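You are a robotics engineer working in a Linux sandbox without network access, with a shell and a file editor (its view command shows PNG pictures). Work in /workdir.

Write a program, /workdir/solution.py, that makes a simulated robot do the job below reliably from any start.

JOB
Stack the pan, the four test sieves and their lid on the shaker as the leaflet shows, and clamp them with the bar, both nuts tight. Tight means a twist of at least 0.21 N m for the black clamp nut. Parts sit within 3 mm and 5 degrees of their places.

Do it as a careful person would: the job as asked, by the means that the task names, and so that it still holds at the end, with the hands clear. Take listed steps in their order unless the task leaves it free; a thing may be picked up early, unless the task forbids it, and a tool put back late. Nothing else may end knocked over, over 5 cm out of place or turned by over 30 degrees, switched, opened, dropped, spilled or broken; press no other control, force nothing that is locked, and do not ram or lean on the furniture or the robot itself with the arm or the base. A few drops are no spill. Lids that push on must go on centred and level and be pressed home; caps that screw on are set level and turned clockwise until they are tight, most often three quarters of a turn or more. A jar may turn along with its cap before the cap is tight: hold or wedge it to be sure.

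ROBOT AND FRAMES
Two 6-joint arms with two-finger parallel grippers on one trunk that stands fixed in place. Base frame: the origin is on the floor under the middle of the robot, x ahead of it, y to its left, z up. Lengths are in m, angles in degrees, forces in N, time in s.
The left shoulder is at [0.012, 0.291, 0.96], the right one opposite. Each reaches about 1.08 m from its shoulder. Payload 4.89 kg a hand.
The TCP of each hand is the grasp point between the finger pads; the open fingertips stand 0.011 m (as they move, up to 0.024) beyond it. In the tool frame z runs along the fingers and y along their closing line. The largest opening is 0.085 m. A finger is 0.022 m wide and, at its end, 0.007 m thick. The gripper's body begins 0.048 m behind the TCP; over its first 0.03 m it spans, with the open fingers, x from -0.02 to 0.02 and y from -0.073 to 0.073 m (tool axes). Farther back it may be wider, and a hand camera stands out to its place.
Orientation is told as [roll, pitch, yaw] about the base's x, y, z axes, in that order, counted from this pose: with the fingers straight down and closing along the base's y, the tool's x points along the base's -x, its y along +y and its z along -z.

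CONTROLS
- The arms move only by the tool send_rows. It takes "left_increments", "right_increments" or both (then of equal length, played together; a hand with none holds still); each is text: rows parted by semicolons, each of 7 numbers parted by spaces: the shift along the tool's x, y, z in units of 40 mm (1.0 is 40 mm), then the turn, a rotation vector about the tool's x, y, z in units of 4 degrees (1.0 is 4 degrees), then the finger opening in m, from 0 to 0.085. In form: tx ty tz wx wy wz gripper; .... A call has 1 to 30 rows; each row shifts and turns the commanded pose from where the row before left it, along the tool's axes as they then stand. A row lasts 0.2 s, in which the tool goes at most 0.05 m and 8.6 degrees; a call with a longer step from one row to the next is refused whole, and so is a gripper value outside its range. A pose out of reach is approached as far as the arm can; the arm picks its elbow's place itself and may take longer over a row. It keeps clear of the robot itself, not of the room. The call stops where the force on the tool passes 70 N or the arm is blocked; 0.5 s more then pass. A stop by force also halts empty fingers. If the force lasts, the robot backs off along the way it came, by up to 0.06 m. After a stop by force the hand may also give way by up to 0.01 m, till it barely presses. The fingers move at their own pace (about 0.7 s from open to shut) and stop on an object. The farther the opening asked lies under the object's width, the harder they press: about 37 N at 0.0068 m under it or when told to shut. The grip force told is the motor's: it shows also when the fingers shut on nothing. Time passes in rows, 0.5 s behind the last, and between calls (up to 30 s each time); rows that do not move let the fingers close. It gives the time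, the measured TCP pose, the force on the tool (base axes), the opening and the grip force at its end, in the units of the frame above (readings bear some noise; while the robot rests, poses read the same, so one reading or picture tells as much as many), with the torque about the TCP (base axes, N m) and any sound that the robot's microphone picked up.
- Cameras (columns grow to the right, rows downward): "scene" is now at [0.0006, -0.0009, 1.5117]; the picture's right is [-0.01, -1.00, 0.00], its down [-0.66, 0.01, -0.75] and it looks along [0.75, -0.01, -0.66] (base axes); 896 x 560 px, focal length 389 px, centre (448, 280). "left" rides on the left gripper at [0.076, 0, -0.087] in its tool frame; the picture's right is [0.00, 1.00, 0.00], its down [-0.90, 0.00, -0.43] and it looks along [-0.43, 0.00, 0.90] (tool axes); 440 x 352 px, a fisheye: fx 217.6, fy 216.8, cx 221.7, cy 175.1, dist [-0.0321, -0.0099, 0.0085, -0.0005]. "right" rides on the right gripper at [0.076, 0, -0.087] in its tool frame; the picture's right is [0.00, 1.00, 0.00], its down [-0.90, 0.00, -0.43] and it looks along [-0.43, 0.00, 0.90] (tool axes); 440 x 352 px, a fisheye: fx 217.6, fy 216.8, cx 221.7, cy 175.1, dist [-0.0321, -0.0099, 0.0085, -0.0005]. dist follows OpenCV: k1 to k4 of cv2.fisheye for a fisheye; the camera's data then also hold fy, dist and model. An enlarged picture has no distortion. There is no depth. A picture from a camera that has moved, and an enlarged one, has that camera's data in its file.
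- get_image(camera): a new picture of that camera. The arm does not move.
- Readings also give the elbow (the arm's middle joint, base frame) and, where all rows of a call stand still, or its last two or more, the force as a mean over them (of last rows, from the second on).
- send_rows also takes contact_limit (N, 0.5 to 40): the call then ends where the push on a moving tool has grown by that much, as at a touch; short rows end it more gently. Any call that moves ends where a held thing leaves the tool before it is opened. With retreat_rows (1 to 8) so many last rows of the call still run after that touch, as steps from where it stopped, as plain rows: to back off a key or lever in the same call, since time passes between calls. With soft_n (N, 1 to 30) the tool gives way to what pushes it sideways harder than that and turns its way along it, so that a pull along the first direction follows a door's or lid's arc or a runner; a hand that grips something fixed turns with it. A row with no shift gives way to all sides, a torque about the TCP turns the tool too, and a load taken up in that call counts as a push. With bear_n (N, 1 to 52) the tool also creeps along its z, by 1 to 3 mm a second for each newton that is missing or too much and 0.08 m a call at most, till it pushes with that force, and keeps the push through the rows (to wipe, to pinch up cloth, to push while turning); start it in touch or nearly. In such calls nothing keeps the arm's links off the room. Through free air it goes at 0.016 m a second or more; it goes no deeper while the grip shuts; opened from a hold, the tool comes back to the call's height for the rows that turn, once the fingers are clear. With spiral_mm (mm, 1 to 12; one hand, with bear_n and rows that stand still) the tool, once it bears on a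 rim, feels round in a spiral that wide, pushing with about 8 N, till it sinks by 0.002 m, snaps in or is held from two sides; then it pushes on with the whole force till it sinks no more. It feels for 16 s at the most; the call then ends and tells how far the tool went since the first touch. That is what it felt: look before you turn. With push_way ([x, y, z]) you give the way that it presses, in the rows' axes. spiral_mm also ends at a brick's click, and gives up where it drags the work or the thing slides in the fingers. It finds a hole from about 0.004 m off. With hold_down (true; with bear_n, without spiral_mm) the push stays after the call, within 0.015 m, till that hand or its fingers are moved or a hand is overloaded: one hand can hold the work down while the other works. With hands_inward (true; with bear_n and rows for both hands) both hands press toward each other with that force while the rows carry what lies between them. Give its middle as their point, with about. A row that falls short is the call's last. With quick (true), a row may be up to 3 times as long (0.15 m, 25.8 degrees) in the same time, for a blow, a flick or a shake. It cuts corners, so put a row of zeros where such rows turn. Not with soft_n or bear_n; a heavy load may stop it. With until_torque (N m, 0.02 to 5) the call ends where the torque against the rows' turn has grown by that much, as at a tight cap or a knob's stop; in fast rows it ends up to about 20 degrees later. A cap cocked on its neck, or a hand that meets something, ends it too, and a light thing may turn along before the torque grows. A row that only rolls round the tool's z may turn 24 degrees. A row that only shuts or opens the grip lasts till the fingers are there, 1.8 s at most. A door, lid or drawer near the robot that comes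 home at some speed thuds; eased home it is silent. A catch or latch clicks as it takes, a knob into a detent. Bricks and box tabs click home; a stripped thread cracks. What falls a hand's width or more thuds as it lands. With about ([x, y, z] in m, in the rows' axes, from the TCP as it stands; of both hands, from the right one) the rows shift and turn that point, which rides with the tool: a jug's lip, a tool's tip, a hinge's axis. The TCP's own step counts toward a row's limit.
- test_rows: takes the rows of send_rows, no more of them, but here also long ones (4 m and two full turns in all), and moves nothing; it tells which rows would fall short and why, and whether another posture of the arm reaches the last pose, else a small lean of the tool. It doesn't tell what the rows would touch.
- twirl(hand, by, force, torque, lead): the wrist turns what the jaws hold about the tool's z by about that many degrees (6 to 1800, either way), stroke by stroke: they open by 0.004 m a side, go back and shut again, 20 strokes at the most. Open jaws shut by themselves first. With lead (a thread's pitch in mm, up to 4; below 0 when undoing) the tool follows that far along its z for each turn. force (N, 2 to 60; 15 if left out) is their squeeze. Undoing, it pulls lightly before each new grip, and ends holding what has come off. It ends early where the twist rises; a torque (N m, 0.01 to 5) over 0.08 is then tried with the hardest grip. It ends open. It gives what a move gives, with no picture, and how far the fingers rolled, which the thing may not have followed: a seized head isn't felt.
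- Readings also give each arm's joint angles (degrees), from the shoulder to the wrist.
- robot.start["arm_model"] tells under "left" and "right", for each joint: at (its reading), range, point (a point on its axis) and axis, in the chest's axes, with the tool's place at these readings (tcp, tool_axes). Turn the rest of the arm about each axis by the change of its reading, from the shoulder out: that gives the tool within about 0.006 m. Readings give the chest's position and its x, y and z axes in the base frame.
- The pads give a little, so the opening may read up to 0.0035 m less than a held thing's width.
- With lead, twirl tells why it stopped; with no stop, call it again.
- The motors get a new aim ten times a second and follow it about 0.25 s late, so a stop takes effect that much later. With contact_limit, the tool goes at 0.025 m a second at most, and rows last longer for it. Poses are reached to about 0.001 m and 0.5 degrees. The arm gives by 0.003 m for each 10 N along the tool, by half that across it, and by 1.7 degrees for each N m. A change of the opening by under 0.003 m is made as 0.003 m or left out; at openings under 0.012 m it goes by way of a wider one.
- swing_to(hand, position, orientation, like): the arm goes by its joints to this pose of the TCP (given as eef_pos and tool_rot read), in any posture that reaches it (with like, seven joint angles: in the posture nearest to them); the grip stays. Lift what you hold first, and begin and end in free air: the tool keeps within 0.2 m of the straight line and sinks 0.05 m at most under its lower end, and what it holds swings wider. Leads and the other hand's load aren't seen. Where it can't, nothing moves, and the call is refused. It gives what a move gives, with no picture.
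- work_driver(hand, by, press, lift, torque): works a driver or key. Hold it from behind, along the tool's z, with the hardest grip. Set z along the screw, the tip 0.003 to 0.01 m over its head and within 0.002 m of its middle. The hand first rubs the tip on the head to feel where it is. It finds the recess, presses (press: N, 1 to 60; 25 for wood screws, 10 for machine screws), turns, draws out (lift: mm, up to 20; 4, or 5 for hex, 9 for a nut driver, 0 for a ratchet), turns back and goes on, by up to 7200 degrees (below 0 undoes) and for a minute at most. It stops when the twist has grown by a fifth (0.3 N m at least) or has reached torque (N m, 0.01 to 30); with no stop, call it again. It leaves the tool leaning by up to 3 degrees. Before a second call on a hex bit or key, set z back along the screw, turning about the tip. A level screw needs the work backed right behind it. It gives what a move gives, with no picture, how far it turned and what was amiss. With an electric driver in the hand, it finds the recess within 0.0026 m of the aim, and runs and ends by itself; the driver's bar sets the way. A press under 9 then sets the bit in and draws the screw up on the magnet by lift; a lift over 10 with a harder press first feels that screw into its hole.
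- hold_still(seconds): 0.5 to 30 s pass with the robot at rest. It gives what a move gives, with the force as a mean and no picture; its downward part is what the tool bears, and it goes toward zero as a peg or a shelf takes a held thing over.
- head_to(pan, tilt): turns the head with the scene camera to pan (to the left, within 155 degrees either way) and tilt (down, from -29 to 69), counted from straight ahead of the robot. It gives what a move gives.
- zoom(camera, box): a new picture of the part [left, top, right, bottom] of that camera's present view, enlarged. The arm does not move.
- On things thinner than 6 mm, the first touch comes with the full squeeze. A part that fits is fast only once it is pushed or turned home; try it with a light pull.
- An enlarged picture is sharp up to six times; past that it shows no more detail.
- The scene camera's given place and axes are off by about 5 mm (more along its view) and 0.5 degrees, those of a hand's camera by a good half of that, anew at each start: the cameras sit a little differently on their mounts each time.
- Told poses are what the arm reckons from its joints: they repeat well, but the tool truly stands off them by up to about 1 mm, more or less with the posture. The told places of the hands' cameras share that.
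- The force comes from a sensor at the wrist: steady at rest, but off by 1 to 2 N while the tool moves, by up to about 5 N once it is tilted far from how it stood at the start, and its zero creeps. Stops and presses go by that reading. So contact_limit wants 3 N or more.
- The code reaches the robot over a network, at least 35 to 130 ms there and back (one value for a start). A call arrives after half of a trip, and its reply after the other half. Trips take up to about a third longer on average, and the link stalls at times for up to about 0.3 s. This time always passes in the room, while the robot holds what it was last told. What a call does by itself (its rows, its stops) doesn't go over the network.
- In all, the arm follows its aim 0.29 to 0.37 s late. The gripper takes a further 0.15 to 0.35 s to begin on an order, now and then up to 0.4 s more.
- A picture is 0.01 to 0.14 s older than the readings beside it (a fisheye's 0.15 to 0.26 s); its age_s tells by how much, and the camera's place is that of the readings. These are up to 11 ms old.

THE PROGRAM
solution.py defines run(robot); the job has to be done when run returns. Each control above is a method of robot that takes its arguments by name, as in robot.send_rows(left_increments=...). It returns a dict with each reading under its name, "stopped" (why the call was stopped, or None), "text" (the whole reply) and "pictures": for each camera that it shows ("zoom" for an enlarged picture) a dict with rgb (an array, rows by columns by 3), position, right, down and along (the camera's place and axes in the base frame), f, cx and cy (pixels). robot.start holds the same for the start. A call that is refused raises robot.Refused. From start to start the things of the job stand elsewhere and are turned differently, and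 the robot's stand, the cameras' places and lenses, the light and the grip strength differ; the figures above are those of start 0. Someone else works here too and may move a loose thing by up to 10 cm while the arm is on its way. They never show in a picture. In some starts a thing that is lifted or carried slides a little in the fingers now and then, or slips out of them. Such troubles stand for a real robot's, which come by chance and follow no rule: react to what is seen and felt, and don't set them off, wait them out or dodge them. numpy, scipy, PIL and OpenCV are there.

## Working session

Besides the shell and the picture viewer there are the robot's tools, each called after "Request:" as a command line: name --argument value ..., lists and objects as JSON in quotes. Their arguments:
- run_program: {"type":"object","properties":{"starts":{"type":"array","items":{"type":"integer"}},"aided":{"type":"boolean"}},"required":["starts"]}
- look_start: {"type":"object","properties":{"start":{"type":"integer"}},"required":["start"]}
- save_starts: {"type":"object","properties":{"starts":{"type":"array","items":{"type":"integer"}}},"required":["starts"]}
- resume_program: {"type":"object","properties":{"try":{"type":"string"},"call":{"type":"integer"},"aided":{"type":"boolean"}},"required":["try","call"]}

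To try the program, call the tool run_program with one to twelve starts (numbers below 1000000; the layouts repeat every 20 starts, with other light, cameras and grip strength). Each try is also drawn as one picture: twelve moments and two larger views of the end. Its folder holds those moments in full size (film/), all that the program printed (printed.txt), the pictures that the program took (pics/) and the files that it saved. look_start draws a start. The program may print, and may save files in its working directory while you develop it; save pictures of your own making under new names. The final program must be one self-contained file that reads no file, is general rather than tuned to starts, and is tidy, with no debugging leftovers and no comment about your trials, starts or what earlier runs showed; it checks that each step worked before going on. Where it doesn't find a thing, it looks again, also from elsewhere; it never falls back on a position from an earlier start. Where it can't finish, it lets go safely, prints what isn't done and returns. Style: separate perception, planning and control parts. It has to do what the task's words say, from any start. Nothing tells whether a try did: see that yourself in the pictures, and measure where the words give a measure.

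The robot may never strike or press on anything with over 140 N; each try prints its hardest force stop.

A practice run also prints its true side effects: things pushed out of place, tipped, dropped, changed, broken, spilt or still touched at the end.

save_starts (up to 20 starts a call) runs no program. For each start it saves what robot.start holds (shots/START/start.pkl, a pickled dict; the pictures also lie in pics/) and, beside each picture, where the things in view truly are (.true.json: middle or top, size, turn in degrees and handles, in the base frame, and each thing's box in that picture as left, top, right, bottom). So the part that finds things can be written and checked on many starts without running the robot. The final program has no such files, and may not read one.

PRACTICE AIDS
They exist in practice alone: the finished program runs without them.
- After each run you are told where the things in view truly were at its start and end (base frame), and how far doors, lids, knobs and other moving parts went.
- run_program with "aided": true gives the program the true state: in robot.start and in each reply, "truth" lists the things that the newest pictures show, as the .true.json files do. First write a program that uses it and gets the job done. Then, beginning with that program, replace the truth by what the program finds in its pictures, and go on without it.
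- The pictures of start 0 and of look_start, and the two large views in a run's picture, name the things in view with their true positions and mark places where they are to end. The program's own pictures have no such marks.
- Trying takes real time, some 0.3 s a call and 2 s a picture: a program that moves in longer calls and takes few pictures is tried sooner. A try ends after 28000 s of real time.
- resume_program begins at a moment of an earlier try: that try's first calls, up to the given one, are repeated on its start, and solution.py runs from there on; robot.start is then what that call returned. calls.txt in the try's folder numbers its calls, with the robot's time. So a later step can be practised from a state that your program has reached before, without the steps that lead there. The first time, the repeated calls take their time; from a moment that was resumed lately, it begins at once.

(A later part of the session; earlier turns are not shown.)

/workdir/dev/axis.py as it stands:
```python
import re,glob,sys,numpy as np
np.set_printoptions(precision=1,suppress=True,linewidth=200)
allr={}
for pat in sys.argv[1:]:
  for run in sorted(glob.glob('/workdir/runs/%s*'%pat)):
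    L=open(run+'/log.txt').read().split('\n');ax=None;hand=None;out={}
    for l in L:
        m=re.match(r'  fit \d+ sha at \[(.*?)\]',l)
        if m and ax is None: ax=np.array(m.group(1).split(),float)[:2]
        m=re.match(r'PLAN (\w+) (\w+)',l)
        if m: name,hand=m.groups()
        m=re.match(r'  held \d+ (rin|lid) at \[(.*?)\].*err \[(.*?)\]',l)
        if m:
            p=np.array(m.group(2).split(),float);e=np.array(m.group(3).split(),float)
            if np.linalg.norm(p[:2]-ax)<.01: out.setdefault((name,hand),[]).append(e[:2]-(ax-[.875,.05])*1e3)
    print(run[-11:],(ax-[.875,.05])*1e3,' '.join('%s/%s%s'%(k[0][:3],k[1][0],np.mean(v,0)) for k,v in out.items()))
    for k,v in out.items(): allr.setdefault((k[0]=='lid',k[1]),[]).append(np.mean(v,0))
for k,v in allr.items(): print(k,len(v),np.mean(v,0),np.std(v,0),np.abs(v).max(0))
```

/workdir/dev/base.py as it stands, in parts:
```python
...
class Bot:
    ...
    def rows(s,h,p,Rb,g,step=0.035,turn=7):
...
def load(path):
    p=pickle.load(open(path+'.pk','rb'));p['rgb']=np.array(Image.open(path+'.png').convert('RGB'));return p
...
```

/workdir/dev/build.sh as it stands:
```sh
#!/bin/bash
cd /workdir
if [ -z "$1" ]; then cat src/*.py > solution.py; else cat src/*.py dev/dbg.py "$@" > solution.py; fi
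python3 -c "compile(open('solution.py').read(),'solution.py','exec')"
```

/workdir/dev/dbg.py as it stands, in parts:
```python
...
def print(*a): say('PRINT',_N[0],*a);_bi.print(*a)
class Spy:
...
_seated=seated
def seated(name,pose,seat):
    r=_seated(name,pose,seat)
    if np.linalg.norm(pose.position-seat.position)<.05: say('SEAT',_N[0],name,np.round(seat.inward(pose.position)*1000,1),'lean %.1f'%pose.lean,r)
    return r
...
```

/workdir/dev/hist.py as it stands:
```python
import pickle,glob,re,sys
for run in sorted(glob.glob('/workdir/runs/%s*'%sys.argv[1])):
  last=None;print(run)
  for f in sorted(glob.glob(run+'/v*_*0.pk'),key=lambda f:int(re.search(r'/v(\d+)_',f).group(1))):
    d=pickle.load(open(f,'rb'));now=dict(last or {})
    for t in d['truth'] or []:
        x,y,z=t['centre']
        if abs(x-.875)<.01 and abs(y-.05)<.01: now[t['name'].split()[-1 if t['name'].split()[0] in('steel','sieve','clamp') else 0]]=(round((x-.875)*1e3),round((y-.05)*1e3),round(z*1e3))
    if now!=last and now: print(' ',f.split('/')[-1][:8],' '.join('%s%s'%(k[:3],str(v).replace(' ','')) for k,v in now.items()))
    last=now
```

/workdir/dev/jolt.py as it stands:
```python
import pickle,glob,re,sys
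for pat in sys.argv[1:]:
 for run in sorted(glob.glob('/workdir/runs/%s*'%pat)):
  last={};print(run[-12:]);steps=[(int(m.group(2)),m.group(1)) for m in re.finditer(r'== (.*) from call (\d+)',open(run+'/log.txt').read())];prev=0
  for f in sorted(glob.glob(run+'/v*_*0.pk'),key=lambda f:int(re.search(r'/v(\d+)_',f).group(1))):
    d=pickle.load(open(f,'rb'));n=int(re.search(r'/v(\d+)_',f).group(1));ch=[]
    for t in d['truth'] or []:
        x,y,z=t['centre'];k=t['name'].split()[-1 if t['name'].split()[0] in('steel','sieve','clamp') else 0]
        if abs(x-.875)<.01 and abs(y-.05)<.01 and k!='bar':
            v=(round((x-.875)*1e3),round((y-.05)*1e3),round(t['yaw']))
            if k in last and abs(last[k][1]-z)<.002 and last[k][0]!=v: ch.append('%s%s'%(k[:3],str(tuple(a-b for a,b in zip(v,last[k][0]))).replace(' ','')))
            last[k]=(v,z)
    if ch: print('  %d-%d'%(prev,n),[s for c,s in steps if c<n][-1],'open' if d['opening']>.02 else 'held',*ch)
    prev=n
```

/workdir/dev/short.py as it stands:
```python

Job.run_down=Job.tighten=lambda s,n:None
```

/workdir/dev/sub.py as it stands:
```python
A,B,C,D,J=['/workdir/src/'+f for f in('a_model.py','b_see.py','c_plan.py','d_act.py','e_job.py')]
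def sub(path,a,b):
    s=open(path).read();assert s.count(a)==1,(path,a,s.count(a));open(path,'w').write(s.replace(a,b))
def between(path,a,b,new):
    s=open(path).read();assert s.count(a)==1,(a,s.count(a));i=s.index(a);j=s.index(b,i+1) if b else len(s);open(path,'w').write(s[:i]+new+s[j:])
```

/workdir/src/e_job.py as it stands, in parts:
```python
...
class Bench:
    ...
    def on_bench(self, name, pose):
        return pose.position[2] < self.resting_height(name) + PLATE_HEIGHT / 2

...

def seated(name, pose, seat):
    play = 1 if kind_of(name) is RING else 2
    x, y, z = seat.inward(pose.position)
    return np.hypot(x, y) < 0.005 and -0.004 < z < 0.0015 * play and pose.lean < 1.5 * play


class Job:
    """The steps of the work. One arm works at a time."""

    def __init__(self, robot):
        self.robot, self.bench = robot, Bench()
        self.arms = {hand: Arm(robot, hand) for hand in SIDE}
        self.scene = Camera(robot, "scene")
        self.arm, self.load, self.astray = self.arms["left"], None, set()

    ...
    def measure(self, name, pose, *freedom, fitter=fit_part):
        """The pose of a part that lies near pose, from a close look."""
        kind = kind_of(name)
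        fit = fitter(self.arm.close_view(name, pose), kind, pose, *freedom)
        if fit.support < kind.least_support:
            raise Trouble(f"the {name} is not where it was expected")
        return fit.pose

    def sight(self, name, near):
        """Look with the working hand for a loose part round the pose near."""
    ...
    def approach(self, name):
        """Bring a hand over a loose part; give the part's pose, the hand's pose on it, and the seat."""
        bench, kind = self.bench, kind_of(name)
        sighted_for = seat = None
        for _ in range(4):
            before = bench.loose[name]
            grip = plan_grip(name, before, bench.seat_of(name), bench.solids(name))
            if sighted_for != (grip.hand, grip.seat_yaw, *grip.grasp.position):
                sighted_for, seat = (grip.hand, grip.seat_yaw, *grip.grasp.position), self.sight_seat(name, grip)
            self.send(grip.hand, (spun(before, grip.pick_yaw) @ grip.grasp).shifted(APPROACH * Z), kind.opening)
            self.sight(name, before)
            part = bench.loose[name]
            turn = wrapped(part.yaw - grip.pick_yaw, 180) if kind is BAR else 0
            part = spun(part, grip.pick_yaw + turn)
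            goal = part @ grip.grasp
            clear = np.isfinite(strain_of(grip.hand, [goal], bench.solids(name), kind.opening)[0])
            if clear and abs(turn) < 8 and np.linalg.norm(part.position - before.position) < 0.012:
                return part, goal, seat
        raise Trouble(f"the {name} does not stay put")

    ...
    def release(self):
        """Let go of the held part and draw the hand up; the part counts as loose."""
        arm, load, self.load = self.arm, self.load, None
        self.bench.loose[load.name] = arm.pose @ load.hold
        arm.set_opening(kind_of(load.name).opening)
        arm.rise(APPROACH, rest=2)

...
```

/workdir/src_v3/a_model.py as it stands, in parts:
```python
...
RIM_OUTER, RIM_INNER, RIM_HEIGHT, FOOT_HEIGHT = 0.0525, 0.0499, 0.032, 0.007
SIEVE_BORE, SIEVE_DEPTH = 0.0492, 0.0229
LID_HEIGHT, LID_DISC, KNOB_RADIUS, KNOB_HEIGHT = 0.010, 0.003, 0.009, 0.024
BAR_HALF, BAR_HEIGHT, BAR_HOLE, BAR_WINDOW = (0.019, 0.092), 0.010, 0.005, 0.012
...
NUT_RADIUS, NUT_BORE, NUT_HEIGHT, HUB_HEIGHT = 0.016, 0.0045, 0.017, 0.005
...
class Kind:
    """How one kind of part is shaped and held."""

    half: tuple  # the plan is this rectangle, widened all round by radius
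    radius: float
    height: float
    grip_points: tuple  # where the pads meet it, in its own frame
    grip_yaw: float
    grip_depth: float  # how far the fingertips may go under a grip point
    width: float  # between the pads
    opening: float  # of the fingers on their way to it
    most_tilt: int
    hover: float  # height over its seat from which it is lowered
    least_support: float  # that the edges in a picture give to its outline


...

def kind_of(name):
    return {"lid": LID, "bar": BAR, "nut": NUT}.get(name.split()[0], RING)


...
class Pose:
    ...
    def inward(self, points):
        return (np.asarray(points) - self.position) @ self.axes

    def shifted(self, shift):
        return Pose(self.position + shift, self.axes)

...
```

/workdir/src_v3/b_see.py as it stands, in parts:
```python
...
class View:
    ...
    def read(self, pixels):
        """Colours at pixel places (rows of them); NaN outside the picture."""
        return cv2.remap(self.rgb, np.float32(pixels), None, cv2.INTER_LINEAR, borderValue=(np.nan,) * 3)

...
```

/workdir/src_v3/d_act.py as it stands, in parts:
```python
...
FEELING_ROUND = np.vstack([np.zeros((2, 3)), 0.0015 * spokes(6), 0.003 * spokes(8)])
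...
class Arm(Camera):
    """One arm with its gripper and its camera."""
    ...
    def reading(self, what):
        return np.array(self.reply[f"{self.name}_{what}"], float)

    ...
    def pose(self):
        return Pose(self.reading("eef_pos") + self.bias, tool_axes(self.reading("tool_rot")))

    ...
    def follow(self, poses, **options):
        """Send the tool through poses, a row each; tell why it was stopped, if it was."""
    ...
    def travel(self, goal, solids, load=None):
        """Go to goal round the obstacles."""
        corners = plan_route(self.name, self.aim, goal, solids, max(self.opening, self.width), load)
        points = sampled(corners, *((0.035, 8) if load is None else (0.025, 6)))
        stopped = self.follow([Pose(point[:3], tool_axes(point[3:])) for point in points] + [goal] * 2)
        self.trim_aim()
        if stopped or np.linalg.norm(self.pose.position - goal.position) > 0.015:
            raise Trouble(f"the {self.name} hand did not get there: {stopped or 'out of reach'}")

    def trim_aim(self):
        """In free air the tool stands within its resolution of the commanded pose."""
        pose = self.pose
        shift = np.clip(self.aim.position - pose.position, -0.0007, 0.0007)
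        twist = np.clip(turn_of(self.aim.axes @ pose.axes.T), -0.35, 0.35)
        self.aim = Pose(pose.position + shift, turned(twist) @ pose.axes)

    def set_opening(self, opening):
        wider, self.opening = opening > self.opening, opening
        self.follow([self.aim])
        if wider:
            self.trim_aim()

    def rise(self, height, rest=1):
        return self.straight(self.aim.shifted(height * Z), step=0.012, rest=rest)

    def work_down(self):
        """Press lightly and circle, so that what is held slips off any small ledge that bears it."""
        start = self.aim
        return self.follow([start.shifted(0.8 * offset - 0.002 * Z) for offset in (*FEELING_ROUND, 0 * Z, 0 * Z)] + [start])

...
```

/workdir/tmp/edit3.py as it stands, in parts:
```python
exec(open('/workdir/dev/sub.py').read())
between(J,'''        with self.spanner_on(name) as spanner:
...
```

View /workdir/tmp/a.png

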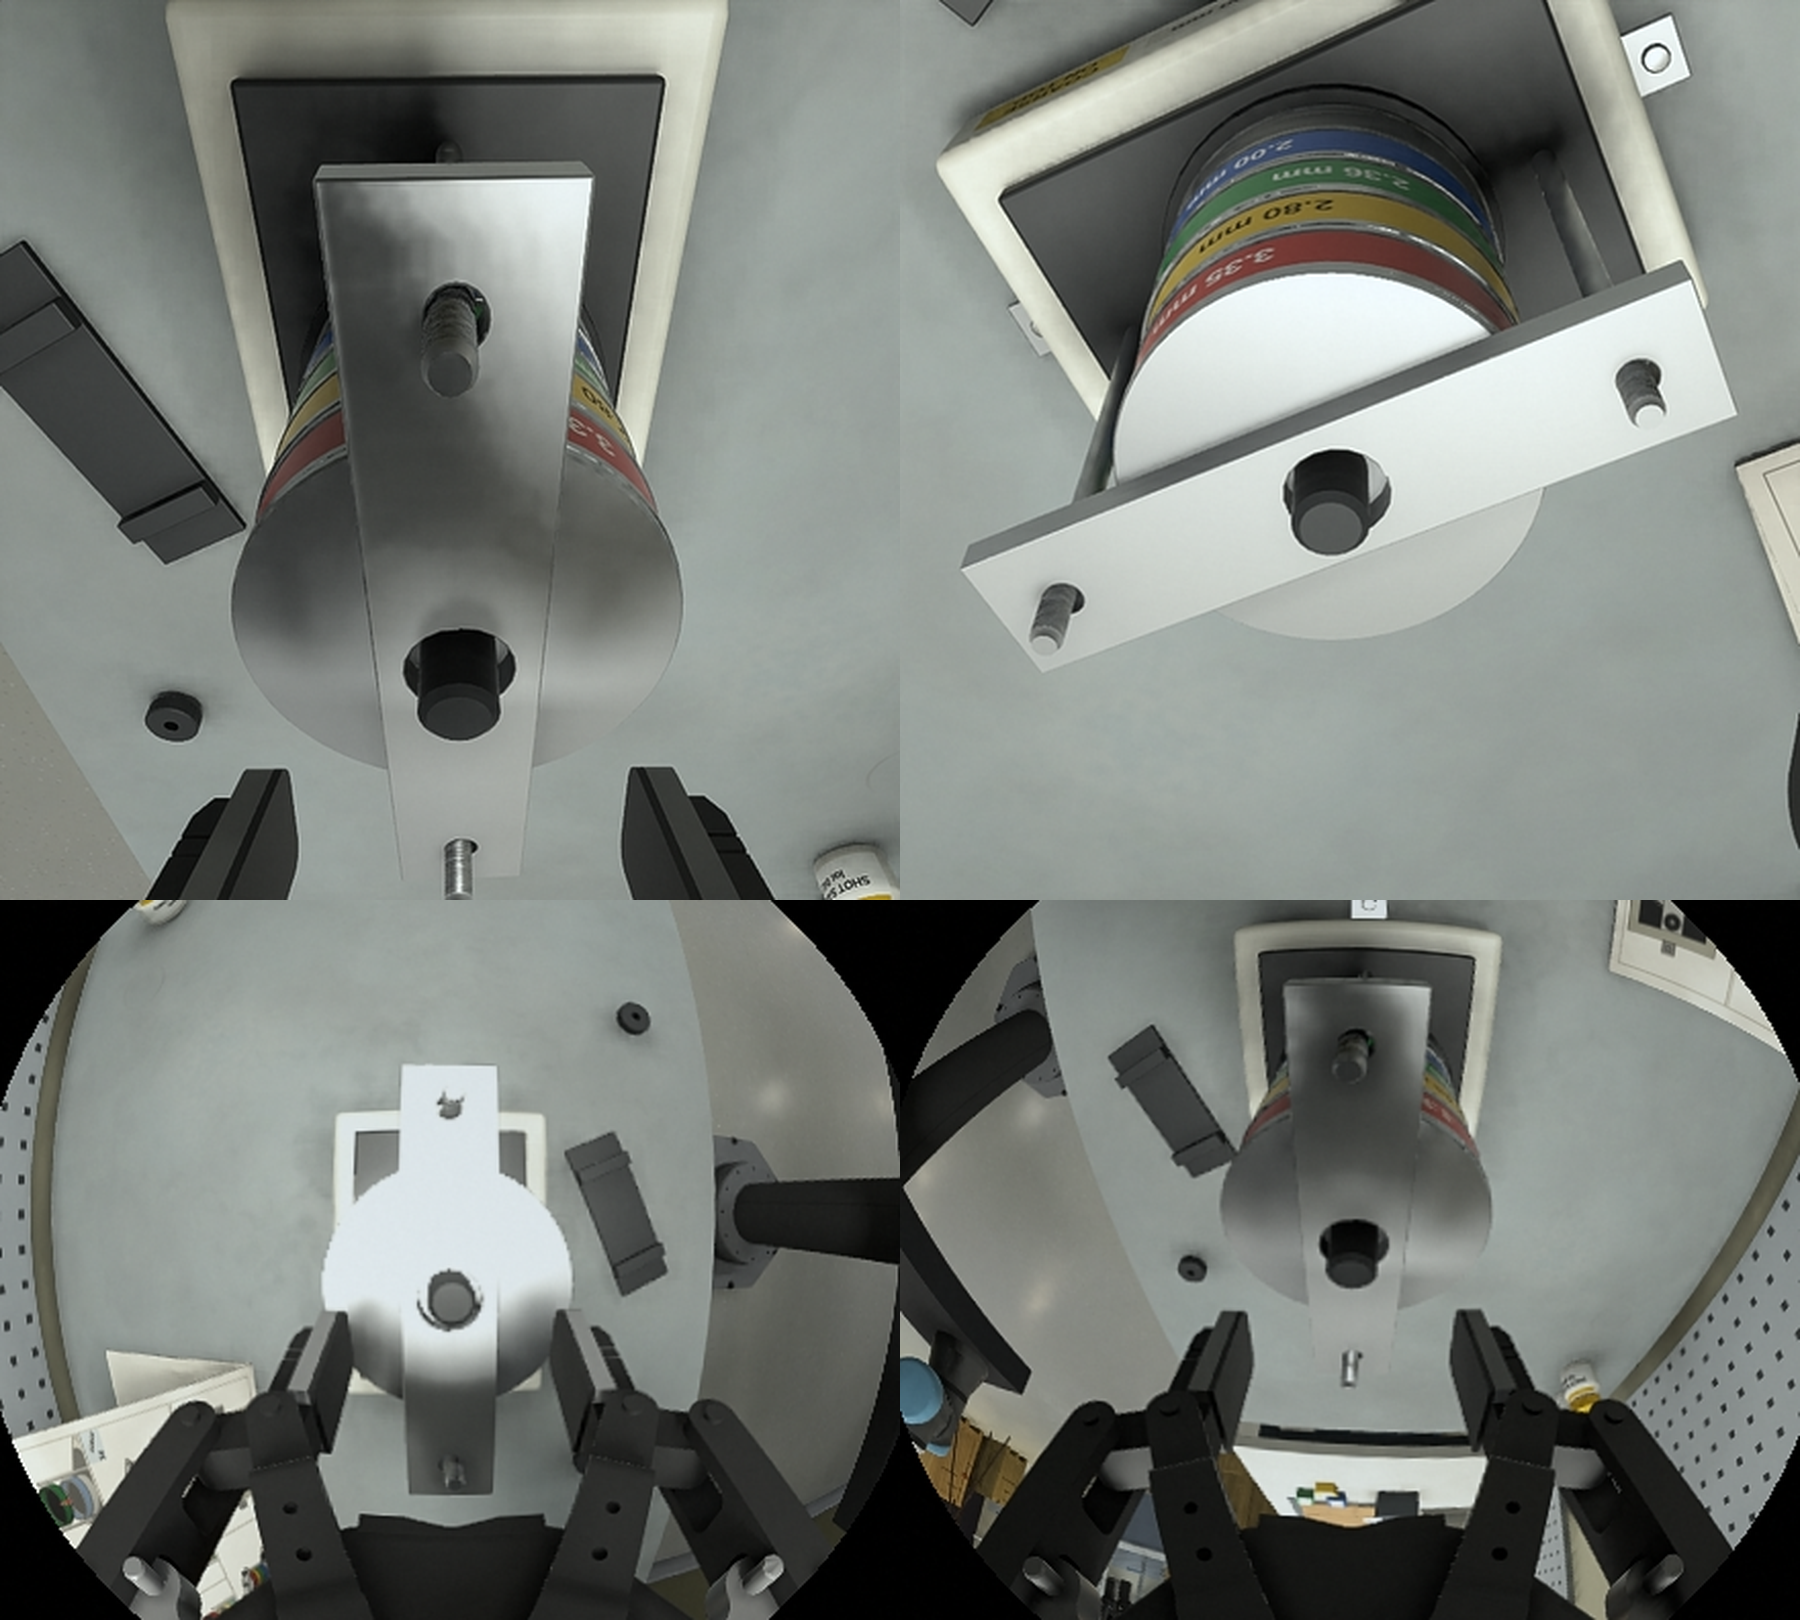

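```bash
cd /workdir && grep -h "PLAN lid" runs/0{16,19,23}*/log.txt | awk '{print $3,$8,$9}' | tr '\n' ';'; python3 - <<'E'
exec(open('dev/sub.py').read())
between(A,"    most_tilt: int\n","def kind_of",'''    most_tilt: int  # of the fingers that hold it
    hover: float  # height over its seat from which it is lowered
    most_rise: float  # that it may seem to stand over its seat when it is in
    most_lean: float  # likewise
    least_support: float  # that the edges in a picture give to its outline


WALL = (RIM_OUTER + SIEVE_BORE) / 2
RING = Kind(
    half=(0, 0), radius=RIM_OUTER, height=RIM_HEIGHT,
    grip_points=((0, WALL, -0.009), (0, -WALL, -0.009)), grip_yaw=0, grip_depth=0.0095, width=0.0032, opening=0.024,
    most_tilt=30, hover=0.020, most_rise=0.0015, most_lean=1.5, least_support=0.5,
)
LID = Kind(
    half=(0, 0), radius=RIM_OUTER, height=LID_HEIGHT,
    grip_points=((0, 0, 0.012),), grip_yaw=0, grip_depth=0.008, width=0.018, opening=0.045,
    most_tilt=55, hover=0.020, most_rise=0.003, most_lean=3, least_support=0.33,
)
BAR = Kind(
    half=BAR_HALF, radius=0, height=BAR_HEIGHT,
    grip_points=((0, 0, -0.005),), grip_yaw=90, grip_depth=0.002, width=0.038, opening=0.060,
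    most_tilt=30, hover=0.042, most_rise=0.003, most_lean=4, least_support=0.42,
)
NUT = Kind(
    half=(0, 0), radius=NUT_RADIUS, height=NUT_HEIGHT,
    grip_points=((0, 0, -0.006),), grip_yaw=0, grip_depth=0.008, width=0.032, opening=0.050,
    most_tilt=35, hover=0.024, most_rise=0.003, most_lean=3, least_support=0.45,
)


''')
between(J,"def seated(","class Job:",'''def seated(name, pose, seat):
    kind, (x, y, z) = kind_of(name), seat.inward(pose.position)
    return np.hypot(x, y) < 0.005 and -0.004 < z < kind.most_rise and pose.lean < kind.most_lean


''')
between(D,"    def trim_aim(self):","    def set_opening",'''    def reset_aim(self):
        """In free air the tool stands where it was sent, so its reading ends the drift of the summed rows."""
        self.aim = self.pose

''')
s=open(D).read().replace('trim_aim','reset_aim');open(D,'w').write(s)
sub(D,'''    def work_down(self):''','''    def ease(self):
        """Stop pressing down, so that the hand does not sink when it lets go."""
        return self.rise(self.pose.position[2] - self.aim.position[2])

    def work_down(self):''')
sub(J,'''        arm.set_opening(kind_of(load.name).opening)
''','''        arm.ease()
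        arm.set_opening(kind_of(load.name).opening)
''')
sub(J,'''            self.sight(name, before)
            part = bench.loose[name]
''','''            if bench.on_bench(name, before):
                self.sight(name, before)
            else:
                bench.loose[name] = self.measure(name, before, 0.002, 2)
            part = bench.loose[name]
''')
E
dev/build.sh dev/short.py
```

```text
right 0. -30.;right 0. -20.;right -0. -30.;right 0. -40.;right 0. -20.;right 0. -20.;right 0. -20.;right -0. -30.;right -0. -25.;right 0. -30.;right 0. -20.;right 0. -20.;right 0. -25.;right 0. -20.;right 0. -20.;right 0. -20.;
```

```bash
cd /workdir && dev/build.sh /dev/null
```

```text
(no output)
```

Request:
run_program --starts '[39,37,33,34,46]' --aided true

```text
start 39: the program ran to its end; ended at 1125 s after 494 calls; force stops 0; side effects: none; picture: runs/026_start39/film.png
truly, at the start (base frame, m): steel catch pan middle [0.797, -0.158, 0.756], turned -91.0 degrees; blue test sieve middle [0.916, 0.411, 0.756], turned -106.0 degrees; green test sieve middle [0.806, -0.305, 0.756], turned -77.0 degrees; yellow test sieve middle [0.72, 0.395, 0.756], turned -99.0 degrees; red test sieve middle [0.856, 0.254, 0.756], turned -74.0 degrees; sieve lid middle [1.02, -0.11, 0.757], turned -113.0 degrees; clamp bar middle [0.697, 0.074, 0.758], turned -59.0 degrees; black clamp nut middle [0.719, 0.208, 0.748], turned -14.0 degrees; black clamp nut middle [0.655, -0.11, 0.748], turned -23.0 degrees; bar rest middle [0.697, 0.074, 0.746], turned -59.0 degrees
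truly, at the end (base frame, m): steel catch pan middle [0.876, 0.05, 0.81], turned -89.0 degrees; blue test sieve middle [0.876, 0.05, 0.835], turned -104.0 degrees; green test sieve middle [0.876, 0.05, 0.86], turned -78.0 degrees; yellow test sieve middle [0.875, 0.049, 0.885], turned -98.0 degrees; red test sieve middle [0.874, 0.049, 0.91], turned -72.0 degrees; sieve lid middle [0.874, 0.048, 0.936], turned -113.0 degrees; clamp bar middle [0.876, 0.051, 0.934], turned -90.0 degrees; black clamp nut middle [0.875, 0.124, 0.947], turned -46.0 degrees; black clamp nut middle [0.875, -0.024, 0.947], turned -36.0 degrees
the nut left stands a twist of 0.32 N m
the nut right stands a twist of 0.28 N m
the nut left stands a twist of 0.28 N m
The stack is clamped.

start 37: the program ran to its end; ended at 999 s after 472 calls; force stops 0; side effects: none; picture: runs/026_start37/film.png
truly, at the start (base frame, m): steel catch pan middle [0.799, -0.168, 0.756], turned -97.0 degrees; blue test sieve middle [0.916, 0.424, 0.756], turned -82.0 degrees; green test sieve middle [0.938, -0.344, 0.756], turned -118.0 degrees; yellow test sieve middle [0.747, 0.41, 0.756], turned -97.0 degrees; red test sieve middle [0.873, 0.271, 0.756], turned -81.0 degrees; sieve lid middle [0.999, -0.162, 0.757], turned -123.0 degrees; clamp bar middle [0.717, 0.017, 0.758], turned -66.0 degrees; black clamp nut middle [0.732, 0.253, 0.748], turned 23.0 degrees; black clamp nut middle [0.694, -0.171, 0.748], turned -17.0 degrees
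truly, at the end (base frame, m): steel catch pan middle [0.875, 0.05, 0.81], turned -88.0 degrees; blue test sieve middle [0.875, 0.049, 0.835], turned -82.0 degrees; green test sieve middle [0.875, 0.05, 0.86], turned -118.0 degrees; yellow test sieve middle [0.876, 0.05, 0.885], turned -94.0 degrees; red test sieve middle [0.875, 0.05, 0.91], turned -80.0 degrees; sieve lid middle [0.876, 0.049, 0.936], turned -123.0 degrees; clamp bar middle [0.876, 0.051, 0.935], turned -90.0 degrees; black clamp nut middle [0.875, 0.124, 0.948], turned -101.0 degrees; black clamp nut middle [0.875, -0.024, 0.948], turned -156.0 degrees
the left hand did not get there: stopped in row 7 (left hand): the held thing left the tool; the commanded pose is now the measured one; trying again
the nut right has slipped out of the fingers; trying again
the nut left stands a twist of 0.32 N m
the nut right stands a twist of 0.28 N m
the nut left stands a twist of 0.31 N m
The stack is clamped.

start 33: the program ran to its end; ended at 1083 s after 478 calls; force stops 0; side effects: none; picture: runs/026_start33/film.png
truly, at the start (base frame, m): steel catch pan middle [0.794, -0.166, 0.756], turned -73.0 degrees; blue test sieve middle [0.904, 0.429, 0.756], turned -97.0 degrees; green test sieve middle [0.887, -0.323, 0.756], turned -69.0 degrees; yellow test sieve middle [0.727, 0.408, 0.756], turned -88.0 degrees; red test sieve middle [0.924, 0.247, 0.756], turned -76.0 degrees; sieve lid middle [0.987, -0.184, 0.757], turned -87.0 degrees; clamp bar middle [0.712, 0.031, 0.758], turned -119.0 degrees; black clamp nut middle [0.638, 0.154, 0.748], turned -1.0 degrees; black clamp nut middle [0.693, -0.117, 0.748], turned -4.0 degrees; bar rest middle [0.712, 0.031,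 0.746], turned -119.0 degrees
truly, at the end (base frame, m): steel catch pan middle [0.875, 0.05, 0.81], turned -73.0 degrees; blue test sieve middle [0.875, 0.05, 0.835], turned -98.0 degrees; green test sieve middle [0.874, 0.049, 0.86], turned -69.0 degrees; yellow test sieve middle [0.875, 0.05, 0.885], turned -86.0 degrees; red test sieve middle [0.875, 0.05, 0.91], turned -74.0 degrees; sieve lid middle [0.876, 0.05, 0.936], turned -87.0 degrees; clamp bar middle [0.876, 0.05, 0.934], turned -90.0 degrees; black clamp nut middle [0.875, 0.124, 0.947], turned -39.0 degrees; black clamp nut middle [0.875, -0.024, 0.947], turned -24.0 degrees
the yellow has slipped out of the fingers; trying again
the left hand did not get there: stopped in row 8 (left hand): the held thing left the tool; the commanded pose is now the measured one; trying again
the nut left stands a twist of 0.30 N m
the nut right stands a twist of 0.30 N m
the nut left stands a twist of 0.34 N m
The stack is clamped.

start 34: the program ran to its end; ended at 1027 s after 462 calls; force stops 0; side effects: none; picture: runs/026_start34/film.png
truly, at the start (base frame, m): steel catch pan middle [0.809, -0.163, 0.756], turned -90.0 degrees; blue test sieve middle [0.913, 0.43, 0.756], turned -104.0 degrees; green test sieve middle [0.908, -0.329, 0.756], turned -88.0 degrees; yellow test sieve middle [0.737, 0.42, 0.756], turned -62.0 degrees; red test sieve middle [0.895, 0.268, 0.756], turned -82.0 degrees; sieve lid middle [1.026, -0.102, 0.757], turned -103.0 degrees; clamp bar middle [0.708, 0.017, 0.758], turned -92.0 degrees; black clamp nut middle [0.642, 0.182, 0.748], turned -9.0 degrees; black clamp nut middle [0.704, -0.142, 0.748], turned -18.0 degrees
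truly, at the end (base frame, m): steel catch pan middle [0.875, 0.051, 0.81], turned -90.0 degrees; blue test sieve middle [0.875, 0.05, 0.835], turned -104.0 degrees; green test sieve middle [0.875, 0.05, 0.86], turned -89.0 degrees; yellow test sieve middle [0.875, 0.05, 0.885], turned -62.0 degrees; red test sieve middle [0.875, 0.05, 0.91], turned -84.0 degrees; sieve lid middle [0.876, 0.052, 0.936], turned -107.0 degrees; clamp bar middle [0.876, 0.051, 0.934], turned -90.0 degrees; black clamp nut middle [0.875, 0.124, 0.947], turned -61.0 degrees; black clamp nut middle [0.875, -0.024, 0.947], turned -51.0 degrees
the nut left stands a twist of 0.42 N m
the nut right stands a twist of 0.53 N m
the nut left stands a twist of 0.46 N m
The stack is clamped.

start 46: the program ran to its end; ended at 975 s after 441 calls; force stops 0; side effects: none; picture: runs/026_start46/film.png
truly, at the start (base frame, m): steel catch pan middle [0.791, -0.172, 0.756], turned -103.0 degrees; blue test sieve middle [0.963, 0.424, 0.756], turned -107.0 degrees; green test sieve middle [0.907, -0.343, 0.756], turned -80.0 degrees; yellow test sieve middle [0.705, 0.391, 0.756], turned -113.0 degrees; red test sieve middle [0.887, 0.28, 0.756], turned -83.0 degrees; sieve lid middle [0.95, -0.182, 0.757], turned -57.0 degrees; clamp bar middle [0.724, 0.015, 0.758], turned -80.0 degrees; black clamp nut middle [0.664, 0.172, 0.748], turned 8.0 degrees; black clamp nut middle [0.662, -0.139, 0.748], turned 11.0 degrees
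truly, at the end (base frame, m): steel catch pan middle [0.875, 0.05, 0.81], turned -102.0 degrees; blue test sieve middle [0.875, 0.05, 0.835], turned -109.0 degrees; green test sieve middle [0.875, 0.05, 0.86], turned -77.0 degrees; yellow test sieve middle [0.875, 0.05, 0.885], turned -115.0 degrees; red test sieve middle [0.875, 0.05, 0.91], turned -85.0 degrees; sieve lid middle [0.875, 0.05, 0.936], turned -57.0 degrees; clamp bar middle [0.875, 0.051, 0.934], turned -90.0 degrees; black clamp nut middle [0.875, 0.124, 0.947], turned -30.0 degrees; black clamp nut middle [0.875, -0.024, 0.947], turned -12.0 degrees
the nut left stands a twist of 0.36 N m
the nut right stands a twist of 0.39 N m
the nut left stands a twist of 0.41 N m
The stack is clamped.
```

```bash
cd /workdir && python3 dev/jolt.py 026; grep -E "^==|PRINT" runs/026_start37/log.txt runs/026_start33/log.txt | cut -c6-150 | grep -B1 PRINT; for s in 39 37 34; do python3 dev/hist.py 026_start$s | grep lid | cut -c1-10,75-; done
```

```text
/026_start33
  83-86 install green held gre(0,-2,0)
  86-90 install green open gre(-1,0,0)
/026_start34
  44-48 install pan open pan(-1,0,0)
  64-67 install blue held pan(1,0,0)
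  67-70 install blue held pan(-1,0,0) blu(-2,1,0)
  70-74 install blue open pan(0,1,0)
  90-93 install green held blu(1,0,0) gre(1,1,0)
  93-96 install green held blu(0,-1,0) gre(0,-1,0)
  135-139 install red open red(0,1,1)
  155-158 install lid held red(-1,-1,-1) lid(-2,-1,0)
  158-161 install lid held red(1,0,0) lid(3,2,-1)
  161-165 install lid open lid(0,1,0)
  379-412 tighten nut left open blu(0,0,-1)
/026_start37
  44-47 install pan held pan(-1,0,0)
  66-70 install blue open blu(-1,0,0)
  125-128 install red held red(-1,0,-1)
  148-152 install lid open red(-1,0,0)
/026_start39
  142-145 install lid held yel(-1,-1,0) red(-2,-1,1) lid(-3,-1,0)
  145-148 install lid held lid(1,-1,0)
/026_start46
  67-70 install blue held pan(0,1,0)
  90-94 install green open gre(-1,0,0)
  107-110 install yellow held gre(1,0,0)
  149-152 install lid held red(-1,0,0) lid(-2,0,0)
026_start37/log.txt:== install nut left from call 174
026_start37/log.txt:PRINT 185 the left hand did not get there: stopped in row 7 (left hand): the held thing left the tool; the commanded pose is 
--
026_start37/log.txt:== install nut right from call 273
026_start37/log.txt:PRINT 283 the nut right has slipped out of the fingers; trying again
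--
026_start37/log.txt:== tighten nut left from call 399
026_start37/log.txt:PRINT 423 the nut left stands a twist of 0.32 N m
026_start37/log.txt:== tighten nut right from call 423
026_start37/log.txt:PRINT 447 the nut right stands a twist of 0.28 N m
026_start37/log.txt:== tighten nut left from call 447
026_start37/log.txt:PRINT 471 the nut left stands a twist of 0.31 N m
026_start37/log.txt:PRINT 472 The stack is clamped.
--
026_start33/log.txt:== install yellow from call 90
026_start33/log.txt:PRINT 100 the yellow has slipped out of the fingers; trying again
026_start33/log.txt:PRINT 117 the left hand did not get there: stopped in row 8 (left hand): the held thing left the tool; the commanded pose is 
--
026_start33/log.txt:== tighten nut left from call 396
026_start33/log.txt:PRINT 429 the nut left stands a twist of 0.30 N m
026_start33/log.txt:== tighten nut right from call 429
026_start33/log.txt:PRINT 453 the nut right stands a twist of 0.30 N m
026_start33/log.txt:== tighten nut left from call 453
026_start33/log.txt:PRINT 477 the nut left stands a twist of 0.34 N m
026_start33/log.txt:PRINT 478 The stack is clamped.
  v139_lid) lid(1,1,957)
  v142_lid) lid(1,0,936)
  v145_lid910) lid(-2,-1,936)
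  v148_lid910) lid(-1,-2,936)
  v166_bar910) lid(-1,-2,936) bar(-2,2,977)
  v169_bar910) lid(-1,-2,936) bar(0,1,935)
  v174_bar910) lid(-1,-2,936) bar(1,1,934)
  v145_lid0) lid(0,0,957)
  v148_lid0) lid(1,-1,936)
  v152_lid0) lid(1,-1,936)
  v166_bar0) lid(1,-1,936) bar(-1,2,978)
  v169_bar0) lid(1,-1,936) bar(0,1,935)
  v174_bar0) lid(1,-1,936) bar(1,1,935)
  v152_lid) lid(-1,1,955)
  v155_lid) lid(0,0,936)
  v158_lid0) lid(-2,-1,936)
  v161_lid) lid(1,1,936)
  v165_lid) lid(1,2,936)
  v179_bar) lid(1,2,936) bar(0,0,979)
  v182_bar) lid(1,2,936) bar(0,0,935)
  v187_bar) lid(1,2,936) bar(0,1,934)
  v412_nut) lid(1,2,936) bar(1,1,934)
```

```bash
cd /workdir && sed -n '/== install bar/,/== install nut left/p' runs/026_start37/log.txt | tail -22 | cut -c1-200; grep -hE "HARD|DESCENT|== (tighten|run_down)" runs/026_start37/log.txt runs/026_start39/log.txt | cut -c1-120
```

```text
   aim [ 0.1 -0.5 -0.1] [-0.1  0.  -0. ] 
  held 164 bar at [0.7193 0.0187 0.8066] d [ 2.2  0.3 -0. ] [-1.2  1.2 -0.3] lean 1.7 sup 0.68 err [ 1.3  0.7 -1.4] tilt 0
 #165 311.9 send l n16  [0.8735, 0.0607, 0.9996] [2.2, -19.1, -90.3] F [0.2, -0.8, -1.9] T [0.09, 0.04, -0.01] w 0.038 22.9 
   aim [ 0.7  0.3 -0.9] [-0.2  0.4  0.1] 
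  held 166 bar at [0.8749 0.0528 0.9814] d [-0.6  0.9  0. ] [ 0.3 -1.2  0.1] lean 1.7 sup 0.73 err [ 0.9  0.8 -2.6] tilt 2
 #167 313.8 send l n4  [0.8756, 0.0604, 0.9947] [0.2, -19.5, -89.6] F [0.6, -0.9, -1.6] T [0.12, 0.09, -0.01] w 0.038 22.5 
   aim [-0.4 -0.3  0. ] [-0.1 -0.2 -0.1] 
 #168 318.9 send l n22 {'contact_limit': 8} [0.8752, 0.06, 0.9568] [0.2, -19.7, -89.7] F [0.5, -3.7, 1.4] T [-0.02, 0.07, -0.05] w 0.038 23.2 
   aim [ 0.   0.1 -3.1] [ 0.1 -0.2 -0. ] 
  held 169 bar at [0.8761 0.0522 0.9386] d [ 0.1  0.3 -0.1] [-0.2  0.9  0.1] lean 1.2 sup 0.68 err [ 1.1  1.2 -1.4] tilt 0
SEAT 169 bar [-0.  -0.1  0. ] lean 1.2 True
 #170 323.9 send l n19  [0.8758, 0.0603, 0.957] [0.3, -19.6, -89.8] F [0.8, -4.5, 3.4] T [0.1, 0.01, -0.04] w 0.038 22.8 
   aim [-0.6 -0.2 -3.3] [ 0.  -0.1  0.1] 
 #171 324.9 send l n2  [0.8758, 0.0603, 0.957] [0.2, -19.6, -89.7] F [0.7, -3.9, -1.4] T [0.04, -0.02, -0.03] w 0.038 23.1 
   aim [-0.6 -0.2  0. ] [ 0.  -0.2 -0. ] 
 #172 326.2 send l n1  [0.8759, 0.0614, 0.9577] [0.2, -19.6, -89.7] F [0.2, -0.6, -0.1] T [0.05, 0.03, 0.0] w 0.0608 0.1 
   aim [-0.7 -1.3 -0.7] [ 0.  -0.2 -0. ] 
 #173 328.1 send l n6  [0.8753, 0.0612, 1.0025] [0.2, -19.6, -89.7] F [0.9, -0.8, -0.6] T [0.06, 0.12, -0.05] w 0.0608 0.1 
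   aim [0.6 0.2 0.2] [0. 0. 0.] 
  fit 174 bar at [0.8767 0.0519 0.9384] d [ 0.  -0.7 -0.3] [-0.3  1.5 -0.2] lean 2.6 sup 0.68 err [ 0.7  0.9 -1.6] tilt 1
SEAT 174 bar [-0.7  0.2 -0.1] lean 2.6 True
== install nut left from call 174
== run_down nut left from call 210
DESCENT 214 nut left 0.00
DESCENT 272 nut left 6.90
== run_down nut right from call 308
DESCENT 312 nut right 0.00
DESCENT 398 nut right 6.94
== tighten nut left from call 399
HARD 411 [-0.01  0.35  0.3   0.17  0.11  0.19  0.28 -0.02] 0.32
HARD 420 [-0.    0.18  0.3   0.2   0.11  0.13  0.3  -0.02] 0.32
DESCENT 422 nut left 6.64
== tighten nut right from call 423
HARD 435 [-0.02  0.01  0.39  0.28  0.23  0.09  0.34  0.  ] 0.34
HARD 444 [0.   0.08 0.37 0.27 0.19 0.05 0.3  0.02] 0.28
DESCENT 446 nut right 6.44
== tighten nut left from call 447
HARD 459 [-0.    0.07  0.32  0.23  0.13  0.04  0.3  -0.01] 0.31
HARD 468 [-0.   -0.03  0.34  0.21  0.1   0.04  0.4  -0.01] 0.35
DESCENT 470 nut left 7.04
== run_down nut left from call 193
DESCENT 197 nut left 0.00
DESCENT 255 nut left 6.88
== run_down nut right from call 276
DESCENT 280 nut right 0.00
DESCENT 366 nut right 7.29
== tighten nut left from call 367
HARD 379 [-0.01  0.04  0.04  0.04  0.03  0.04  0.05  0.  ] 0.04
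HARD 388 [-0.01  0.34  0.27  0.16  0.02  0.3   0.25 -0.02] 0.32
HARD 397 [-0.01  0.44  0.27  0.2   0.12  0.33  0.32 -0.01] 0.34
DESCENT 399 nut left 7.51
== tighten nut right from call 400
HARD 412 [-0.06  0.23  0.15  0.37  0.3   0.22  0.14  0.06] 0.25
HARD 421 [-0.07  0.25  0.17  0.26  0.35  0.28  0.16  0.03] 0.26
HARD 430 [-0.05  0.22  0.2   0.23  0.32  0.23  0.22  0.06] 0.19
HARD 439 [-0.06  0.22  0.19  0.15  0.39  0.3   0.16  0.01] 0.30
HARD 448 [-0.05  0.26  0.21  0.1   0.35  0.27  0.16  0.03] 0.25
HARD 457 [-0.03  0.31  0.21  0.13  0.32  0.26  0.22 -0.  ] 0.32
HARD 466 [-0.04  0.24  0.18  0.16  0.38  0.3   0.17  0.02] 0.28
DESCENT 468 nut right 7.24
== tighten nut left from call 469
HARD 481 [ 0.01  0.24  0.33  0.22  0.13  0.23  0.29 -0.01] 0.30
HARD 490 [0.02 0.25 0.32 0.22 0.14 0.21 0.28 0.  ] 0.28
DESCENT 492 nut left 7.31
```

```bash
cd /workdir && cat > dev/e14.py <<'E'

def run(robot):
    robot.start['pictures']=robot.get_image(camera='left')['pictures']
    r=Spy(robot);a=Arm(r,'left');a.opening=0
    def tr(s):
        r.get_image(camera='left');_bi.print(s,[(t['centre'],t['tilt'],t['foot_top_z']) for t in r.truth if t['name'] in('clamp bar','sieve lid')],a.reading('force'),a.pose.position)
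    a.aim=a.aim.shifted(-.0031*Z)
    tr('start');a.ease();tr('eased');s=a.aim
    for o in FEELING_ROUND[8:]:
        a.follow([s.shifted(.8*o-.002*Z)]*2);_bi.print(np.round(o*1e3,1),np.round((a.pose.position-s.position)*1e3,1),a.reading('force'))
    a.follow([s.shifted(-.002*Z)]*2);tr('worked');a.ease();a.set_opening(.06);tr('open');a.rise(.03);tr('up')
E
dev/build.sh dev/e14.py; sed -n '/== install lid/,/== install bar/p' runs/026_start34/log.txt | grep -A30 "held 152" | cut -c1-170;  sed -n '/== install lid/,/== install bar/p' runs/026_start39/log.txt | grep -A30 "held 139" | cut -c1-170
```

```text
  held 152 lid at [0.8744 0.0521 0.9477] d [ 0.1  0.4 -0.5] [-0.7  0.1  0. ] lean 0.8 sup 0.64 err [ 0.4  1.1 -1.3] tilt 1
 #153 299.1 send r n3  [0.8631, 0.0454, 0.9755] [-0.4, -30.0, 22.6] F [0.7, 0.4, -1.7] T [-0.03, 0.09, 0.03] w 0.0176 41.4 
   aim [ 0.2  0.  -0.2] [0.3 0.2 0.1] 
 #154 302.0 send r n11 {'contact_limit': 8} [0.8636, 0.0458, 0.9584] [-0.3, -30.0, 22.5] F [1.3, 1.2, 1.1] T [-0.02, 0.06, 0.0] w 0.0176 42.0 
   aim [-0.3 -0.4 -2.1] [0.2 0.1 0.1] 
  held 155 lid at [0.8754 0.0517 0.9287] d [0.4 0.1 0.5] [ 0.2 -0.   0. ] lean 0.1 sup 0.65 err [ 0.4  1.7 -0.3] tilt 0
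SEAT 155 lid [ 0.9  0.  -0.3] lean 0.1 True
 #156 304.0 send r n4  [0.8626, 0.0451, 0.962] [-0.4, -30.0, 22.6] F [0.5, 0.7, -2.6] T [-0.05, 0.02, -0.02] w 0.0176 42.2 
   aim [-0.5 -0.4 -0.2] [0.1 0.2 0.1] 
 #157 305.7 send r n5 {'contact_limit': 8} [0.8621, 0.0444, 0.9583] [-0.4, -30.1, 22.6] F [2.8, 0.1, 2.0] T [0.01, 0.11, 0.07] w 0.0176 41.6 
   aim [ 0.   0.3 -2.5] [0.  0.3 0.1] 
  held 158 lid at [0.8732 0.0499 0.9287] d [-0.8 -0.5  0.1] [ 1.1 -0.4  0. ] lean 1.2 sup 0.66 err [ 0.2  0.9 -0.3] tilt 0
 #159 308.0 send r n5  [0.8648, 0.0471, 0.962] [-1.5, -29.4, 23.1] F [0.5, -0.1, -2.4] T [0.02, 0.05, 0.03] w 0.0176 41.9 
   aim [-0.2 -0.2 -0.2] [0.1 0.4 0.1] 
 #160 309.7 send r n5 {'contact_limit': 8} [0.8647, 0.0471, 0.9588] [-1.0, -29.8, 22.9] F [1.5, 0.0, 2.2] T [0.23, 0.14, 0.05] w 0.0176 42.4 
   aim [-0.1 -0.2 -3. ] [-0.4  0.6  0. ] 
  held 161 lid at [0.8764 0.0527 0.9292] d [ 0.7  0.4 -0. ] [ 0.1 -0.5 -0. ] lean 1.3 sup 0.69 err [ 0.4  1.7 -0.8] tilt 0
 #162 311.2 send r n2  [0.8648, 0.0473, 0.9593] [-1.4, -29.5, 23.1] F [1.0, 0.4, -2.1] T [0.0, 0.1, 0.03] w 0.0176 42.1 
   aim [-0.2 -0.4 -0.5] [-0.   0.5  0. ] 
 #163 312.8 send r n1  [0.8648, 0.0473, 0.9593] [-1.4, -29.5, 23.1] F [1.2, 0.0, -0.8] T [0.03, 0.13, 0.05] w 0.0449 0.1 
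   aim [-0.2 -0.4 -0.5] [-0.   0.5  0. ] 
 #164 314.7 send r n6  [0.8648, 0.047, 1.004] [-1.4, -29.5, 23.1] F [0.8, 0.0, -1.4] T [0.06, 0.04, 0.02] w 0.0449 0.0 
   aim [0.  0.3 0.3] [0. 0. 0.] 
  fit 165 lid at [0.8764 0.0527 0.9279] d [ 0.  -0.  -1.3] [-0.7  1.1 -0. ] lean 0.1 sup 0.75 err [ 0.4  0.7 -1.1] tilt 0
SEAT 165 lid [ 2.1  0.5 -1.2] lean 0.1 True
== install bar from call 165
  held 139 lid at [0.8758 0.0529 0.9498] d [-0.2  0.   0.1] [-0.2  0.1 -0. ] lean 0.5 sup 0.69 err [-0.2  1.9 -0.2] tilt 1
 #140 271.8 send r n4  [0.868, 0.047, 0.9752] [-0.4, -24.9, 22.8] F [1.7, -1.2, -3.3] T [0.2, 0.12, 0.11] w 0.0172 21.8 
   aim [ 0.7  0.2 -0.1] [ 0.  -0.  -0.1] 
 #141 274.7 send r n11 {'contact_limit': 8} [0.8686, 0.0466, 0.9588] [-0.3, -25.1, 22.7] F [2.1, -1.3, 1.2] T [0.27, 0.15, 0.09] w 0.0172 22.4 
   aim [ 0.1  0.6 -2.7] [-0.2  0.1 -0. ] 
  held 142 lid at [0.877  0.0524 0.9288] d [ 1.4  0.7 -0.3] [ 0.1 -0.1 -0. ] lean 0.3 sup 0.61 err [ 1.   2.4 -0.2] tilt 0
SEAT 142 lid [ 1.3 -0.3 -0.6] lean 0.3 True
 #143 276.9 send r n5  [0.8656, 0.0455, 0.9621] [-0.2, -24.6, 22.7] F [2.5, -1.1, -2.6] T [0.22, 0.09, 0.09] w 0.0172 22.4 
   aim [0.4 0.6 0.3] [-0.1 -0.3 -0.1] 
 #144 278.6 send r n5 {'contact_limit': 8} [0.8656, 0.0459, 0.959] [-0.2, -24.7, 22.7] F [1.8, -1.2, 1.3] T [0.17, 0.2, 0.11] w 0.0172 21.9 
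   aim [ 0.4  0.2 -2.6] [-0.2 -0.2 -0.1] 
  held 145 lid at [0.8739 0.0518 0.9289] d [ 0.1  0.2 -0. ] [ 0.1 -0.4 -0. ] lean 0.4 sup 0.61 err [ 0.9  2.8 -0.1] tilt 0
 #146 280.9 send r n5  [0.8673, 0.045, 0.9625] [0.0, -24.2, 22.6] F [1.5, -0.9, -3.4] T [0.17, 0.08, 0.05] w 0.0172 21.6 
   aim [ 0.6  1.  -0. ] [-0.3 -0.3 -0.1] 
 #147 282.6 send r n5 {'contact_limit': 8} [0.8673, 0.0453, 0.9591] [-0.1, -24.4, 22.6] F [0.9, -1.3, 2.1] T [0.17, 0.05, 0.09] w 0.0172 21.8 
   aim [ 0.6  0.7 -2.6] [-0.3 -0.1 -0. ] 
  held 148 lid at [0.8748 0.0504 0.929 ] d [-0.7 -0.9  0. ] [ 0.7 -0.6 -0. ] lean 1.1 sup 0.68 err [0.8 2.4 0. ] tilt 0
 #149 284.2 send r n2  [0.8673, 0.0453, 0.9591] [-0.1, -24.3, 22.6] F [1.6, -1.3, -1.4] T [0.22, 0.05, 0.08] w 0.0172 22.0 
   aim [0.6 0.7 0. ] [-0.2 -0.2 -0. ] 
 #150 285.5 send r n1  [0.8673, 0.0453, 0.9591] [-0.1, -24.3, 22.6] F [1.6, -1.3, -1.9] T [0.23, 0.12, 0.11] w 0.0448 0.1 
   aim [0.6 0.7 0. ] [-0.2 -0.2 -0. ] 
 #151 287.4 send r n6  [0.8671, 0.0453, 1.0039] [-0.1, -24.3, 22.6] F [1.5, -1.2, -2.2] T [0.22, 0.08, 0.07] w 0.0448 0.1 
   aim [0.2 0.  0.2] [0. 0. 0.] 
  fit 152 lid at [0.8751 0.0505 0.9279] d [ 0.3  0.1 -1.1] [-0.4 -0.1 -0. ] lean 0.8 sup 0.65 err [ 1.1  2.5 -1.1] tilt 0
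SEAT 152 lid [-1.1 -1.3 -1.5] lean 0.8 True
== install bar from call 152
```

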